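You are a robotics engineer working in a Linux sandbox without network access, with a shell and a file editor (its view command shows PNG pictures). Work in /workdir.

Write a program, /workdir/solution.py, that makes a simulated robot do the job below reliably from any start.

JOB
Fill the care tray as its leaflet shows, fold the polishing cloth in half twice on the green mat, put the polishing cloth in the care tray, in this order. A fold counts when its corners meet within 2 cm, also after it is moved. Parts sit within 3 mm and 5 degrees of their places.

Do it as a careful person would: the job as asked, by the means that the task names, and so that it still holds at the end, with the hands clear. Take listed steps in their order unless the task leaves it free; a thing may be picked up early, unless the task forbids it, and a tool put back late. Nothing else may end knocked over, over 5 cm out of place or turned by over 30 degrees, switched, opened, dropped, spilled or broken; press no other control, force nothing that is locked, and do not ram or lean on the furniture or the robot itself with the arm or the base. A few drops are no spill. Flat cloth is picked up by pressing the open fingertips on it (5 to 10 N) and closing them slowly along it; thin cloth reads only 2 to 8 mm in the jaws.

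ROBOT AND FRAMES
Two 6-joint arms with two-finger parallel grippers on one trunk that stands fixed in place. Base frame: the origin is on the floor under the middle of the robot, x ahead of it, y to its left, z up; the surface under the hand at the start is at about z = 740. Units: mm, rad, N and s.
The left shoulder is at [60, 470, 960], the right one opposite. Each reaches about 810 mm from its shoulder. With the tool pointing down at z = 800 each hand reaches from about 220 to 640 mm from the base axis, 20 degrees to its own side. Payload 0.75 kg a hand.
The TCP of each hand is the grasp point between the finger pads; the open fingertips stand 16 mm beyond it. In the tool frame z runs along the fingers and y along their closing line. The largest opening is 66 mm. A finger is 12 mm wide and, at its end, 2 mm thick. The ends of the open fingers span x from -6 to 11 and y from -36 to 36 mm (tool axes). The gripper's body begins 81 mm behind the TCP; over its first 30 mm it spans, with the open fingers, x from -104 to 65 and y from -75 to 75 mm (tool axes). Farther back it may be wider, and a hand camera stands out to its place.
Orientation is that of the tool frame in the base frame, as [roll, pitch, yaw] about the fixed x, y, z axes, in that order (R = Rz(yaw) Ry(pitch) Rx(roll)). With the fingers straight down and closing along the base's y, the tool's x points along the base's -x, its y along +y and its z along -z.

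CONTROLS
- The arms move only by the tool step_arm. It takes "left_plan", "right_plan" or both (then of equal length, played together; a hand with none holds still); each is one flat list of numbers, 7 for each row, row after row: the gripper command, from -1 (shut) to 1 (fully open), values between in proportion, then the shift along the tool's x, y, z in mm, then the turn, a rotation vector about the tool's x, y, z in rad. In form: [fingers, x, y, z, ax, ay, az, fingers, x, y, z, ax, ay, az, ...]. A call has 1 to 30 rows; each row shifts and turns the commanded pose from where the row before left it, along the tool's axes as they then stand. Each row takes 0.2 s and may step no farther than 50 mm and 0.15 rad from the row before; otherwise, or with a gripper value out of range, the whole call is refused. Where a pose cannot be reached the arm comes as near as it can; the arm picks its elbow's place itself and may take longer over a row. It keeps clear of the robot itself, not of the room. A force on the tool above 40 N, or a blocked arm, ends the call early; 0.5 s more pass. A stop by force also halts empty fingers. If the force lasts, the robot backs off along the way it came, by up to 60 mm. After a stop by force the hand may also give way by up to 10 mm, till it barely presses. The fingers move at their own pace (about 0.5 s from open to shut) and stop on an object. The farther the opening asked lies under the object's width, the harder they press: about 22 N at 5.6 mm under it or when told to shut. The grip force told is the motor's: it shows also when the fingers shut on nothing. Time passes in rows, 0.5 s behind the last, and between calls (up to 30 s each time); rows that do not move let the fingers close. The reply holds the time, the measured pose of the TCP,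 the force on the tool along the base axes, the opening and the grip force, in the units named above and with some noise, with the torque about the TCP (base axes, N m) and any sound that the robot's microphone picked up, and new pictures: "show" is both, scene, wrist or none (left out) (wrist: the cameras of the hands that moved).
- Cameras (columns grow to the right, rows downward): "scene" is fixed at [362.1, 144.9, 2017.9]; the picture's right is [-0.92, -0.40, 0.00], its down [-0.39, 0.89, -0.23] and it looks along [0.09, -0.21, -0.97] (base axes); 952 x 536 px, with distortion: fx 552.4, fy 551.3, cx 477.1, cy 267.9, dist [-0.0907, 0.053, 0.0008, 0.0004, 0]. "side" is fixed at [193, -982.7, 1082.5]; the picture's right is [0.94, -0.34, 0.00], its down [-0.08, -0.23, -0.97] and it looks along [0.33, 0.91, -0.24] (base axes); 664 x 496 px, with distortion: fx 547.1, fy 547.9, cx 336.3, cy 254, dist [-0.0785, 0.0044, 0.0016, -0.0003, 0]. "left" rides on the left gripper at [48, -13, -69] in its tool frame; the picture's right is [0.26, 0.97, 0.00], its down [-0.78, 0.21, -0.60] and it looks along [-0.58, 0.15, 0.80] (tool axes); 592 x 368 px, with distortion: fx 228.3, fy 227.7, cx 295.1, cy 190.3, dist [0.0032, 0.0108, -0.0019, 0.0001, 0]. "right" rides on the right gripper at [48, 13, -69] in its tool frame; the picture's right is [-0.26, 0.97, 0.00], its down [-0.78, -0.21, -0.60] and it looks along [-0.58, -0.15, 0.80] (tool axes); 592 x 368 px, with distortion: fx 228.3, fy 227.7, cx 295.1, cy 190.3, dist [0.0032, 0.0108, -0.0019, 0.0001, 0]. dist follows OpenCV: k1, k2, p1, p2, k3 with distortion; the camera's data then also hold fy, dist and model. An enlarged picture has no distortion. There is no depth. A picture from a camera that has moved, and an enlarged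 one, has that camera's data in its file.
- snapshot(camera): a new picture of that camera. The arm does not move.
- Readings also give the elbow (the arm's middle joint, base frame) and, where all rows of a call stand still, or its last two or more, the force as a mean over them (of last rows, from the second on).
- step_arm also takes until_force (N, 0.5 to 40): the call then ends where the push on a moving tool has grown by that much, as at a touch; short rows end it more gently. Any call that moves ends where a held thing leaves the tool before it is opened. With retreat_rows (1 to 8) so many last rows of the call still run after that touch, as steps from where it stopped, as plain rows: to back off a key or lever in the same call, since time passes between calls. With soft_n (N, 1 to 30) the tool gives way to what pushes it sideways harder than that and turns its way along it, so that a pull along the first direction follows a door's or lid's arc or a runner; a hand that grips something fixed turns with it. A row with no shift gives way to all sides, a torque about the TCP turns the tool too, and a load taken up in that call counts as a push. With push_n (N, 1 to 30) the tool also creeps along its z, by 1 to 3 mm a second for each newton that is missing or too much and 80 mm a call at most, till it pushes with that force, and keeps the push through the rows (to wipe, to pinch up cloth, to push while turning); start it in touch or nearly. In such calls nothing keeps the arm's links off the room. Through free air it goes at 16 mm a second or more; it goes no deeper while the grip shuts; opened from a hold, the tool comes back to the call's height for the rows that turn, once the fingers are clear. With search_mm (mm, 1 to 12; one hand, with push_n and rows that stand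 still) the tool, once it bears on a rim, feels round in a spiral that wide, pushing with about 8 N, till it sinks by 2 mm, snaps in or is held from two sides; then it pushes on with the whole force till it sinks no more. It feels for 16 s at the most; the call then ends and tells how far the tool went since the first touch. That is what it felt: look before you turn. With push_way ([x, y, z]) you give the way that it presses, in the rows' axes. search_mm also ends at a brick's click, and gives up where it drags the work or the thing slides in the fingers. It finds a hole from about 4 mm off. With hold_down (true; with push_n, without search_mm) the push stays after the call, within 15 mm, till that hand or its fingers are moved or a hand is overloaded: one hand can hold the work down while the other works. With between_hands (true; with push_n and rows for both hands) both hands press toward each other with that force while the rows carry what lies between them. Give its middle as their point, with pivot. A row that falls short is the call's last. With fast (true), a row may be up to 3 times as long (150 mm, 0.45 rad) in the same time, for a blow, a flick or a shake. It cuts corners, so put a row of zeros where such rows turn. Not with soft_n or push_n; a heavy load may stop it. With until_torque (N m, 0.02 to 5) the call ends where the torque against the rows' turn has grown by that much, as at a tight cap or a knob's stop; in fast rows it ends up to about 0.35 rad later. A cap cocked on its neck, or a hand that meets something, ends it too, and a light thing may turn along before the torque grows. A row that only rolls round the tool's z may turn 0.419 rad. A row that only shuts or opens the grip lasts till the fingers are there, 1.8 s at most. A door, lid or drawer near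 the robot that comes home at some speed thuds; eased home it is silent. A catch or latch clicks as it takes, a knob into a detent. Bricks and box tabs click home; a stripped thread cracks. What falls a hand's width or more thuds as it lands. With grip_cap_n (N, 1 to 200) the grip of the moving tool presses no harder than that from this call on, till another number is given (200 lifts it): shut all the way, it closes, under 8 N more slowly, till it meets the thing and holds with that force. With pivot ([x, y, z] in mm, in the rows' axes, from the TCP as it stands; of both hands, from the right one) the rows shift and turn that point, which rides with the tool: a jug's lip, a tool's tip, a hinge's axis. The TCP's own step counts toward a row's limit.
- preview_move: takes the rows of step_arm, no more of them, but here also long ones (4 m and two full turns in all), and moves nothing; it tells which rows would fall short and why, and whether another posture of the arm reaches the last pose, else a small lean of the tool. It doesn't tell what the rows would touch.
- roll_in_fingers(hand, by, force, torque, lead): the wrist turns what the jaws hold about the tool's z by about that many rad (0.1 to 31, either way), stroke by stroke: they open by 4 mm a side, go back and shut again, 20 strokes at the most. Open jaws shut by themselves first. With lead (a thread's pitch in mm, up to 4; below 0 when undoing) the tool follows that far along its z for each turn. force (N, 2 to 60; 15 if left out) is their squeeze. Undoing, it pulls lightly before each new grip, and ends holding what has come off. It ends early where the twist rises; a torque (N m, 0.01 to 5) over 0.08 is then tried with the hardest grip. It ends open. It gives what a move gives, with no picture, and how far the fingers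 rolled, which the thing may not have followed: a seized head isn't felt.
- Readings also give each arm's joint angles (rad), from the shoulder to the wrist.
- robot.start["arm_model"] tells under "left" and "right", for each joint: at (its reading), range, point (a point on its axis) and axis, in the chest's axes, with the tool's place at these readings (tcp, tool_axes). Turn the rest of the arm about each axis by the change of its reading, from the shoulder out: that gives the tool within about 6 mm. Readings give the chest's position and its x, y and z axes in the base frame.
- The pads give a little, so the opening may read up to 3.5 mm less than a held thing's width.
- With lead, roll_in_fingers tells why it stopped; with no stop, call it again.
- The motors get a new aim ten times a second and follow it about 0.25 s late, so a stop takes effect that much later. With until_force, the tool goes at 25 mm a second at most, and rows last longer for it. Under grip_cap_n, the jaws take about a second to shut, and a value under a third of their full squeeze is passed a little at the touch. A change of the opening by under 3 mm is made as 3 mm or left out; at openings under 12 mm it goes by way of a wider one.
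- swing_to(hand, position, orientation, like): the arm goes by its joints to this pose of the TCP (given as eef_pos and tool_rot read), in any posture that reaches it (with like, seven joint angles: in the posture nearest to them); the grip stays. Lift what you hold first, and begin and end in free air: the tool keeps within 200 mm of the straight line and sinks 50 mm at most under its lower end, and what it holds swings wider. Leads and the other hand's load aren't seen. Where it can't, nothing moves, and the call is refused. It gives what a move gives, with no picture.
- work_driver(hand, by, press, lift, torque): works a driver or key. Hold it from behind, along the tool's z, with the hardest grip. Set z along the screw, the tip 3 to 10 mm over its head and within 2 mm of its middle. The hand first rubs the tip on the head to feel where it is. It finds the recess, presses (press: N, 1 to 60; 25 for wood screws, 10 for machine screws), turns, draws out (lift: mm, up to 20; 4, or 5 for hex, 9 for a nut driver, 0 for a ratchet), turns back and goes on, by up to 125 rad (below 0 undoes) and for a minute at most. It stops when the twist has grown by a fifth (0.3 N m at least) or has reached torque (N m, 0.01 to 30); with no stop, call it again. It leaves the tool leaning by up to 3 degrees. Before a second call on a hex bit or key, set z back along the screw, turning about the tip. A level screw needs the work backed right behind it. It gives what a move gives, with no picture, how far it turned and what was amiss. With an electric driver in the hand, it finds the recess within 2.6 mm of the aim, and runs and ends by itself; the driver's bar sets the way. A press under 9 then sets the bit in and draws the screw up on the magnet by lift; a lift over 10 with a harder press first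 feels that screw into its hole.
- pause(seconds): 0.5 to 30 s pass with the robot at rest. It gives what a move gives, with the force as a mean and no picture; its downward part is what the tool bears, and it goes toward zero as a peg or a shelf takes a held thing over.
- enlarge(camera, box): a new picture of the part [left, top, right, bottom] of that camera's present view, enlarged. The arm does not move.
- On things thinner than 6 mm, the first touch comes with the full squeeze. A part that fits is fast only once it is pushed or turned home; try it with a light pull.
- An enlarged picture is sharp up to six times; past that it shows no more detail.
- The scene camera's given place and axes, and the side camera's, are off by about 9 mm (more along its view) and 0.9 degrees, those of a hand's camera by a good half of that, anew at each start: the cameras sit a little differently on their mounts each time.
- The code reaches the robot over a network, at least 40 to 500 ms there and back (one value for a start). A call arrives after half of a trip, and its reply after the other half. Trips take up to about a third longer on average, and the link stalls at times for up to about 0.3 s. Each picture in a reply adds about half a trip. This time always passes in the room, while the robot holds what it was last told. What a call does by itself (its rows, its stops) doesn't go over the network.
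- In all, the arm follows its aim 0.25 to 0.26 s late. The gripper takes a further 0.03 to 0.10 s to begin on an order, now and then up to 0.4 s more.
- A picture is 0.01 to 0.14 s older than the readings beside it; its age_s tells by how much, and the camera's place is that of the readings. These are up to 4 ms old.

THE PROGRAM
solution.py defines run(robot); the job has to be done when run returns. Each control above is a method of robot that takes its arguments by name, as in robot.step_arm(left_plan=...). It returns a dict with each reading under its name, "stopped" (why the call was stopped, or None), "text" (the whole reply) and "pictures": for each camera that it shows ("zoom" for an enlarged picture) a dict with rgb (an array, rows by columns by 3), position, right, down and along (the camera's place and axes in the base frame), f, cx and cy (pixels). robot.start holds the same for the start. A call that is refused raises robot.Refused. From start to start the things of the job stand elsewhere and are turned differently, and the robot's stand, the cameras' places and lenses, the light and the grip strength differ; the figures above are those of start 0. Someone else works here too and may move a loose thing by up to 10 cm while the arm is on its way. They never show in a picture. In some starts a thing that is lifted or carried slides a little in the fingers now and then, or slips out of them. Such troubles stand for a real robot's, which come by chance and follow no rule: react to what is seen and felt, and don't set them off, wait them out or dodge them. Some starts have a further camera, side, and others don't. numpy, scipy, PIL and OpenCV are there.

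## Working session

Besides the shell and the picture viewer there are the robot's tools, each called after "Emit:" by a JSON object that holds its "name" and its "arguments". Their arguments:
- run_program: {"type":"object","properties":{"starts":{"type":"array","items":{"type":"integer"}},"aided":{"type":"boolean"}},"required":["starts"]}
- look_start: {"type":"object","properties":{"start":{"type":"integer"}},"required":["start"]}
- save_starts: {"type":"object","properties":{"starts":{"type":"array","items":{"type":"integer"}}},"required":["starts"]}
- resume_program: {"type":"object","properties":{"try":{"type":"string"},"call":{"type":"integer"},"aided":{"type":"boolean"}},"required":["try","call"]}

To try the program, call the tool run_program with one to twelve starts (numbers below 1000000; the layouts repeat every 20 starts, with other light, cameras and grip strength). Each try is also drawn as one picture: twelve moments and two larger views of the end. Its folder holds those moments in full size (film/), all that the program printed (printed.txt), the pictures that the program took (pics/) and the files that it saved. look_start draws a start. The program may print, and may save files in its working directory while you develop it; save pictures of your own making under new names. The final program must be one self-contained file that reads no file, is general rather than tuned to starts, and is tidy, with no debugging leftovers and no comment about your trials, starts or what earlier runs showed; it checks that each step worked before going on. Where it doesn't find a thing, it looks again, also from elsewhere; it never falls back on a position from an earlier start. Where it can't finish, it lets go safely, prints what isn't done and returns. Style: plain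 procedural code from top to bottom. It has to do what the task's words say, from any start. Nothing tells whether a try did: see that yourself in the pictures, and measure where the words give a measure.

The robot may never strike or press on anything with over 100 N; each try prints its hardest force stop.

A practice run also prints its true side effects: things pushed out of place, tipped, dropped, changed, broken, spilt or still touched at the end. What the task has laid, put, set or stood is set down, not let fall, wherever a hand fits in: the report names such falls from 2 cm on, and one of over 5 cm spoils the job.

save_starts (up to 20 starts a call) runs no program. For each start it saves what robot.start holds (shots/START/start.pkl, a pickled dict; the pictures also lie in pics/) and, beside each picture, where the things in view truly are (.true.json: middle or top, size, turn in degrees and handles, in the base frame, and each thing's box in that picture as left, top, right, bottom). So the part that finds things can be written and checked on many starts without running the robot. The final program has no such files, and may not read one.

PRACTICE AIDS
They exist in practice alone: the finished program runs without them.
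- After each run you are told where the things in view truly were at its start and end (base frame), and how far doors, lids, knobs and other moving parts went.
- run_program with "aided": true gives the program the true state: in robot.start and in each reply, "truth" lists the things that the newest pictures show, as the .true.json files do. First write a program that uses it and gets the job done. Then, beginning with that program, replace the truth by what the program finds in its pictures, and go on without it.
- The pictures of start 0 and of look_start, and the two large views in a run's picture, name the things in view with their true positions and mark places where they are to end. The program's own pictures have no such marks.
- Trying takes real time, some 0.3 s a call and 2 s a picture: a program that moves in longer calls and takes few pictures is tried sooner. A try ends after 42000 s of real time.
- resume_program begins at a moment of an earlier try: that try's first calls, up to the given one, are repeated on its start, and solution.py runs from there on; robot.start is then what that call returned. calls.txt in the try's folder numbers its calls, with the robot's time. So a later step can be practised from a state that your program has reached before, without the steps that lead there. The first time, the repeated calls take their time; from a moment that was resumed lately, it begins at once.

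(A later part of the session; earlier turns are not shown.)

```bash
cd /workdir; cat s7_run.py; cat q23.py; cat q24.py; cat build.sh; cat r1.py; cat tt.sh nn.sh; ls
```

```text
# ---------------------------------------------------------------- the job

def persist(w, step, *arguments, tries=8):
    """Repeat a step after each setback, that often at the most."""
    for attempt in range(tries):
        try:
            for hand in HANDS if attempt else ():
                rise(w, hand, 130)
            return step(w, *arguments)
        except Setback as setback:
            print(f"Trying again: {setback}.")
            note('SETBACK', setback, len(w.robot.log))
    raise Stuck(f"a step failed {tries} times")


def clear_hands(w):
    """Set down what a hand still holds, and take both hands away."""
    for hand in HANDS:
        name = w.arms[hand].holds
        if name:
            set_down(w, hand, standing_places(name, relay_spot(w, name)))
        park(w, hand)


def run(robot):
    w = begin(robot)
    steps = [("finding the mat and the tray", survey)]
    steps += [(f"putting the {name} in the tray", bring_to_tray, name) for name in PARTS]
    steps += [("checking the filled tray", check_tray),
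              ("folding the cloth once", change_cloth, fold_first, "flat", "folded once"),
              ("folding it a second time", change_cloth, fold_second, "folded once", "folded twice"),
              ("squaring its corners", square_cloth),
              ("putting it in the tray", change_cloth, stow_cloth, "folded twice", "in the tray")]
    for index, (_, *step) in enumerate(steps):
        try:
            persist(w, *step)
        except (Stuck, robot.Refused) as trouble:
            print(f"Stopped: {trouble}. Not done: {', '.join(step[0] for step in steps[index:])}.")
            try:
                persist(w, clear_hands, tries=3)
            except (Stuck, robot.Refused) as trouble:
                print(f"The hands could not be taken away: {trouble}.")
            return
    print("The parts and the folded cloth are in the tray.")
def run(robot):
    w = _load(robot, f'098_start{_start_no()}', 'step10'); hand = 'left'; arm = w.arms[hand]
    L = _pickle.load(open(f'/workdir/runs/098_start{_start_no()}/log.pkl', 'rb')); p = dict(L[0][2]['pictures']['side']); p['rgb'] = cv2.imdecode(p['png'], 1); w.sidepic = p; del L
    w.robot.start.setdefault('truth', [])
    arm.gap, arm.load = 0.0, 2.6
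    arm.trail = [shifted(true_pose(w, hand), [0, 4, -15]), true_pose(w, hand)]
    def shots():
        look(w, hand, carry(true_pose(w, hand), [(x, y, z) for x in (-40, 40) for y in (-50, 50) for z in (0, 15)])); _judge(w, 'FOLD1')
        p = true_pose(w, hand)[:3, 3]; _snap(w, 'scene', np.array([[p[0] + x, p[1] + y, 745] for x in (-90, 90) for y in (-90, 50)])); _judge(w, 'FOLD1')
    shots()
    put_cloth_back(w)
    shots()
    persist(w, change_cloth, fold_second, "folded once", "folded twice")
    persist(w, square_cloth)
    persist(w, change_cloth, stow_cloth, "folded twice", "in the tray")
def _shots(w, hand):
    look(w, hand, carry(true_pose(w, hand), [(x, y, z) for x in (-40, 40) for y in (-50, 50) for z in (0, 15)])); _judge(w, 'FOLD1', True)
def shut_on_cloth(w, hand, thinnest, thickest, force, old=shut_on_cloth):
    if thinnest > 3: return old(w, hand, thinnest, thickest, force)
    arm = w.arms[hand]
    set_gap(w, {hand: [0] * 5}, **pressing(w, hand, force))
    note('   weak', w.reading[hand + "_finger_gap"], w.reading[hand + "_finger_force"])
    _shots(w, hand)
    arm.load, arm.trail = w.reading[hand + "_finger_gap"], [true_pose(w, hand)]
    return True
def scoop(w, hand, *a, old=scoop):
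    old(w, hand, *a); _shots(w, hand)
def run(robot):
    w = _hybrid(robot, f'098_start{_start_no()}', 'step10')
    persist(w, change_cloth, fold_second, "folded once", "folded twice")
#!/bin/bash
cd /workdir; cat s[0-8]_*.py "$@" devhook.py > solution.py; python3 -m py_compile solution.py

_begin, _persist = begin, persist
def begin(robot):
    w = _begin(robot); m = _truth(robot.start).get('green mat_top'); w.true_mat = m['top'] if m else None; w.step_no = 0
    return w
def persist(w, step, *arguments, **kw):
    _persist(w, step, *arguments, **kw); w.step_no += 1; _save(w, f'step{w.step_no}')
#!/bin/bash
# compact whole-job summary
cd /workdir; n=$(ls runs | tail -1 | cut -d_ -f1); for d in runs/${1:-$n}_*; do
echo -n "${d##*start} seat$(grep -c 'checkpoint step[2-8] ' $d/notes.txt) "
grep -E 'FOLD|swept|lifted|BAY|SETBACK|overhang|layers|limit|!! short' $d/notes.txt | sed -E 's/ top [0-9.]+//; s/from FR: //; s/swept \[ *(\S+) +(\S+) *\].*/sw\2/; s/(FOLD1) gaps ([0-9]+ [0-9]+).*/F1 \2/; s/, /,/g; s/carry: lean ([0-9]+).0 overhang/| oh/; s/lifted /l/; s/SETBACK the /!/; s/SETBACK /!/; s/worst //; s/layers.*shift (\[.*\]) apart/sh\1 ap/; s/!! [0-9]+ stopped.*limit.*/FORCE/; s/!! short.*/SHORT/; s/FOLD2/F2/; s/N[RL] |FL //g' | tr '\n' ' ' | tr -s ' '; grep -E "Error|Stopped|could not" $d/printed.txt | cut -c1-120 | tr '\n' ' '; echo; done
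#!/bin/bash
# notes of the newest run (all its starts), filtered by an optional pattern
cd /workdir; n=$(ls runs | tail -1 | cut -d_ -f1); for d in runs/${2:-$n}_*; do echo "== $d"; grep -E "${1:-.}" $d/notes.txt | cut -c1-190; grep -E "Error|Stuck|Setback|not done" $d/printed.txt | cut -c1-160; done
__pycache__
a1.py
a2.py
a3.py
a4.py
a5.py
a6.py
a7.py
bak
bak104
bak105
bak106
build.sh
c1.py
c10.py
c11.py
c2.py
c3.py
c4.py
c5.py
c6.py
c7.py
c8.py
c9.py
cand_107.py
cx.py
d1.py
d10.py
d11.py
d12.py
d13.py
d14.py
d15.py
d16.py
d17.py
d18.py
d19.py
d2.py
d20.py
d21.py
d22.py
d23.py
d24.py
d25.py
d26.py
d27.py
d28.py
d29.py
d3.py
d30.py
d31.py
d32.py
d33.py
d34.py
d35.py
d36.py
d37.py
d38.py
d39.py
d4.py
d40.py
d41.py
d42.py
d43.py
d44.py
d45.py
d46.py
d47.py
d48.py
d49.py
d5.py
d50.py
d51.py
d52.py
d53.py
d54.py
d55.py
d56.py
d57.py
d58.py
d59.py
d6.py
d60.py
d61.py
d62.py
d63.py
d64.py
d65.py
d66.py
d67.py
d68.py
d7.py
d70.py
d71.py
d72.py
d73.py
d74.py
d75.py
d76.py
d77.py
d78.py
d79.py
d8.py
d80.py
d81.py
d82.py
d83.py
d84.py
d85.py
d86.py
d87.py
d88.py
d89.py
d9.py
d90.py
d91.py
d92.py
d93.py
d94.py
dbf.py
dd.py
dd2.py
devhook.py
dh.py
dv.py
e1.py
e2.py
e3.py
ed.py
eq.py
eq2.py
eqc.py
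exp_common.py
ff.py
final.py
good_103.py
last.sh
mkck.py
montage.py
nn.sh
old_drag.txt
old_s4_096.txt
old_s5_078.txt
old_s5_096.txt
old_s6_055.txt
old_s6_058.txt
old_s6_062.txt
old_s6_068.txt
old_s6_069_drape.txt
old_s6_073.txt
old_s6_078.txt
old_s6_084.txt
old_s6_085.txt
old_s6_096.txt
p1.py
p2.py
p3.py
pics
q1.py
q10.py
q11.py
q12.py
q13.py
q14.py
q15.py
q16.py
q17.py
q18.py
q18full.py
q19.py
q19full.py
q2.py
q20.py
q20full.py
q21.py
q21full.py
q22.py
q23.py
q24.py
q3.py
q4.py
q5.py
q6.py
q7.py
q8.py
q9.py
r1.py
r2.py
replay.py
rr.sh
runs
s0_head.py
s1_arm.py
s2_eye.py
s3_survey.py
s4_parts_eye.py
s5_parts.py
s6_cloth.py
s7_run.py
shots
side.sh
solution.py
ss.sh
start0
sv.sh
t1.py
t2.py
t3.py
t4.py
t88.sh
tt.sh
v
variant.txt
zz.sh
```

```bash
cd /workdir; for r in 096 097 098 104 105 106 108; do for d in runs/${r}_*; do [ -f $d/notes.txt ] || continue; if grep -q 'drawn' $d/notes.txt; then echo "== ${d##*/} $(grep -E 'lifted' $d/notes.txt | awk '{print $2}' | tr '\n' ' ')"; grep -E 'FOLD2|layers|drawn|BAY' $d/notes.txt | sed -E 's/ top [0-9.]+//; s/from FR: //; s/gaps [0-9 ]+//' | cut -c1-130; fi; done; done 2>&1 | head -230
```

```text
== 096_start400 3.1 7.6 
FOLD2 worst 24 NR [1, -4, -2] NL [1, 18, 8] FL [1, 4, 6]
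   layers [ 0.25 24.05] 9.2 lowest [-1.4  0. ] shift [  0. -16.] apart 24.1
   drawn [  0. -16.] [-2.2 -8.8 -0.2] z 4.6
   drawn [  0. -16.] [  1.6 -17.9  -0.3] z 4.6
FOLD2 sq1 worst 14 NR [1, -2, -2] NL [1, 5, 10] FL [-1, -1, 5]
   layers [-1.5  8.8] 0 lowest [-4.38  8.81] shift [0 0] apart 13.1
BAY worst 14 NR [1, 2, -1] NL [6, 10, 8] FL [3, 3, 7]
== 096_start406 3.0 3.9 
FOLD2 worst 28 NR [-1, -5, -1] NL [-21, 9, 12] FL [-15, -10, 7]
   layers [-20.25  20.05] 0 lowest [-0.77  0.  ] shift [13. -9.] apart 28.0
   drawn [13. -9.] [13.  -7.6 -0.7] z 5.6
FOLD2 sq1 worst 16 NR [-1, -5, -1] NL [-7, 4, 10] FL [-6, -11, 10]
   layers [-5.   15.55] 0 lowest [-0.52  1.47] shift [ 0. -5.] apart 14.8
   drawn [-0. -5.] [-2.2 -4.3 -0.7] z 5.5
FOLD2 sq2 worst 20 NR [1, -3, -2] NL [-11, -3, 11] FL [-10, -16, 8]
   layers [-10.5  13.3] 0 lowest [0.   9.49] shift [4. 0.] apart 17.1
   drawn [4. 0.] [ 4.2  0.9 -0.7] z 6.2
FOLD2 sq3 worst 20 NR [1, -3, -2] NL [-7, -2, 11] FL [-9, -16, 9]
   layers [-6.5 14.3] 0 lowest [0.   8.89] shift [0. 0.] apart 14.4
BAY worst 20 NR [2, 8, -2] NL [0, 8, 10] FL [-4, -9, 1]
== 096_start408 4.8 7.5 
FOLD2 worst 17 NR [-1, -3, -2] NL [-5, 9, 10] FL [-3, 3, 6]
   layers [-2.5 14.3] 2.5 lowest [0. 0.] shift [ 0. -7.] apart 14.5
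   drawn [-0. -7.] [-2.8 -6.2 -0.1] z 4.2
FOLD2 sq1 worst 16 NR [0, -1, -2] NL [-7, 3, 12] FL [-5, -1, 7]
   layers [-5.75  6.05] 0 lowest [0.   0.56] shift [ 0. -1.] apart 7.9
BAY worst 11 NR [2, 1, -1] NL [-2, 6, 8] FL [-1, 1, 5]
== 096_start410 3.0 3.8 
FOLD2 worst 26 NR [-2, -7, -1] NL [-14, 15, 7] FL [-7, -1, 7]
   layers [-13.5  24.3] 8.5 lowest [-0.5  0. ] shift [  7. -15.] apart 27.6
   drawn [  7. -15.] [  0.9 -10.5  -4.3] z 9.8
   drawn [  7. -15.] [ 10.5 -18.5  -4.3] z 9.8
FOLD2 sq1 worst 16 NR [-3, -1, -2] NL [-8, 9, 9] FL [-6, -2, 6]
   layers [-4.5  12.55] 0 lowest [-9.8   3.67] shift [ 0. -2.] apart 10.3
BAY worst 22 NR [-11, 0, -4] NL [5, 11, 7] FL [-1, 0, 5]
== 098_start413 2.6 6.3 
FOLD2 worst 32 NR [-8, -14, -1] NL [-20, 15, 4] FL [-11, -2, 6]
   layers [-18.25  31.05] 14.5 overhang -3.0 shift [ 12. -22.] apart 36.0
   drawn [ 12. -22.] [  0.8 -12.9  -7. ] z 12.0
   drawn [ 12. -22.] [ 22.9 -35.1  -6. ] z 12.0
FOLD2 sq1 worst 20 NR [-13, -7, -1] NL [-10, 11, 6] FL [-7, -4, 6]
   layers [-7.25 19.8 ] 4.0 overhang -3.0 shift [  1. -11.] apart 21.1
   drawn [  1. -11.] [-2.4 -4.3 -1.2] z 6.5
   drawn [  1. -11.] [  1.8 -10.4  -1.2] z 6.5
FOLD2 sq2 worst 21 NR [-12, -5, -1] NL [-6, 9, 13] FL [-7, -4, 6]
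   layers [-4.   18.55] 2.0 overhang -3.0 shift [ 0. -9.] apart 19.0
BAY worst 27 NR [-12, -1, 0] NL [10, 13, 8] FL [3, 0, 7]
== 098_start414 2.7 3.9 
FOLD2 worst 42 NR [-6, -12, -1] NL [2, 28, 7] FL [-5, 4, 10]
   layers [ 0.25 41.55] 10.5 overhang -2.9 shift [  0. -25.] apart 41.6
   drawn [ -0. -25.] [ -6.8 -20.7  -1.1] z 6.3
   drawn [ -0. -25.] [  2.8 -29.1  -1.1] z 6.3
FOLD2 sq1 worst 17 NR [-9, -3, -2] NL [1, 8, 7] FL [-3, -9, 8]
   layers [-0.25 15.55] 0 overhang -2.9 shift [ 0. -7.] apart 15.6
BAY worst 25 NR [-8, 1, -2] NL [14, 9, 6] FL [2, -9, 2]
== 098_start421 7.0 3.6 
FOLD2 worst 17 NR [-1, -2, -2] NL [2, 12, 8] FL [2, 9, 4]
   layers [ 0.25 15.05] 10.5 overhang -1.9 shift [  0. -12.] apart 15.1
   drawn [ -0. -12.] [-3.6 -8.5 -1. ] z 6.8
   drawn [ -0. -12.] [ -0.2 -12.2  -1.1] z 6.8
FOLD2 sq1 worst 11 NR [-1, 0, -2] NL [1, 0, 9] FL [3, -1, 6]
   layers [-3.5   0.55] 0 overhang -1.9 shift [0 0] apart 5.3
BAY worst 16 NR [0, 1, -2] NL [10, -8, 4] FL [7, -13, 1]
== 104_start461 2.9 2.7 3.5 
FOLD2 worst 19 NR [-2, -8, -1] NL [-12, 4, 10] FL [-4, -12, 10]
   layers [-10.75  16.3 ] 0 overhang -3.0 shift [ 3. -7.] apart 19.5
   drawn [ 3. -7.] [ 0.5 -1.4 -0.5] z 5.7
   drawn [ 3. -7.] [ 1.4 -4.9 -0.4] z 5.7
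   drawn [ 3. -7.] [ 1.8 -7.1 -0.5] z 5.7
FOLD2 sq16 worst 17 NR [-3, 0, -2] NL [-8, 0, 11] FL [-3, -15, 7]
   layers [-6.5  16.05] 0 overhang -3.0 shift [ 0. -7.] apart 17.3
   drawn [-0. -7.] [-1.3 -2.6 -0. ] z 5.6
   drawn [-0. -7.] [-1.6 -5.1 -0.1] z 5.6
FOLD2 sq18 worst 18 NR [-2, 0, -2] NL [-7, -3, 12] FL [-3, -16, 6]
   layers [-8.75 13.3 ] 0 overhang -3.0 shift [ 1. -6.] apart 15.9
BAY worst 15 NR [0, 0, -2] NL [0, -6, 11] FL [3, -14, 3]
== 104_start462 5.0 7.2 
FOLD2 worst 16 NR [2, -2, -2] NL [-4, 9, 8] FL [-2, 5, 5]
   layers [-4.75 12.55] 8.0 overhang -1.2 shift [ 0. -9.] apart 13.4
   drawn [-0. -9.] [-3.5 -6.7 -0.8] z 5.8
   drawn [-0. -9.] [-3.3 -7.1 -0.7] z 5.8
FOLD2 sq16 worst 16 NR [2, 1, -2] NL [-8, 2, 11] FL [-4, -1, 9]
   layers [-8.75  2.05] 0 overhang -1.2 shift [ 1. -0.] apart 9.6
BAY worst 10 NR [3, 2, -1] NL [-2, 5, 7] FL [-2, 1, 4]
== 104_start463 3.8 3.8 
FOLD2 worst 21 NR [1, -6, -2] NL [-9, 11, 6] FL [-3, -1, 7]
   layers [-9.25 18.55] 6.2 overhang -2.3 shift [  1. -11.] apart 20.7
   drawn [  1. -11.] [ -4.1 -10.   -3.9] z 8.4
FOLD2 sq16 worst 18 NR [3, 2, -2] NL [-10, 5, 10] FL [-3, 0, 7]
   layers [-11.    5.8] 0 overhang -2.3 shift [ 3. -2.] apart 12.4
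BAY worst 11 NR [1, 7, -1] NL [1, 8, 7] FL [3, 2, 6]
== 104_start468 8.5 3.6 
FOLD2 worst 30 NR [0, -7, -2] NL [-8, 21, 6] FL [-8, 4, 5]
   layers [-7.25 28.05] 5.8 overhang -1.1 shift [  0. -16.] apart 29.0
   drawn [ -0. -16.] [ -5.7 -14.   -1. ] z 5.2
FOLD2 sq16 worst 18 NR [3, 0, -2] NL [-11, 9, 6] FL [-13, -5, 5]
   layers [-15.25  12.05] 0 overhang -1.1 shift [ 7. -5.] apart 19.4
   drawn [ 7. -5.] [ 6.2 -6.2  0.7] z 4.7
FOLD2 sq18 worst 15 NR [2, 0, -2] NL [-6, 3, 5] FL [-9, -8, 4]
   layers [-9.5  10.05] 0 overhang -1.1 shift [ 2. -4.] apart 13.8
BAY worst 9 NR [3, 6, -1] NL [-1, 8, 5] FL [-1, 1, 2]
== 104_start470 3.0 2.8 4.0 
FOLD2 worst 36 NR [-4, -9, -2] NL [-14, 25, 4] FL [-18, 5, 4]
   layers [-14.75  34.05] 15.0 overhang -2.1 shift [  7. -24.] apart 37.1
   drawn [  7. -24.] [ -0.7 -22.9  -6. ] z 9.8
   drawn [  7. -24.] [ 10.2 -29.7  -5.3] z 9.8
FOLD2 sq16 worst 15 NR [-6, -3, -2] NL [-9, 9, 5] FL [-12, -6, 4]
   layers [-7.75 13.55] 0 overhang -2.1 shift [ 0. -6.] apart 15.6
BAY worst 17 NR [-1, 1, -2] NL [1, 14, 4] FL [-5, -2, 3]
== 108_start503 2.5 2.9 3.6 
FOLD2 worst 37 NR [-3, -8, -1] NL [-12, 26, 12] FL [-3, 9, 10]
   layers [-10.25  38.55] 18.8 overhang -3.0 shift [  2. -28.] apart 39.9
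   drawn [  2. -28.] [ -3.6 -22.4  -0.3] z 5.4
   drawn [  2. -28.] [ -2.9 -25.1  -0.4] z 5.4
   drawn [  2. -28.] [  0.8 -28.3  -0.4] z 5.4
FOLD2 sq16 worst 17 NR [-1, 7, -2] NL [4, 14, 8] FL [5, 1, 8]
   layers [-5.5  13.55] 1.8 overhang -3.0 shift [ 0. -7.] apart 14.6
BAY worst 13 NR [8, 8, -2] NL [7, 9, 6] FL [9, 3, 3]
```

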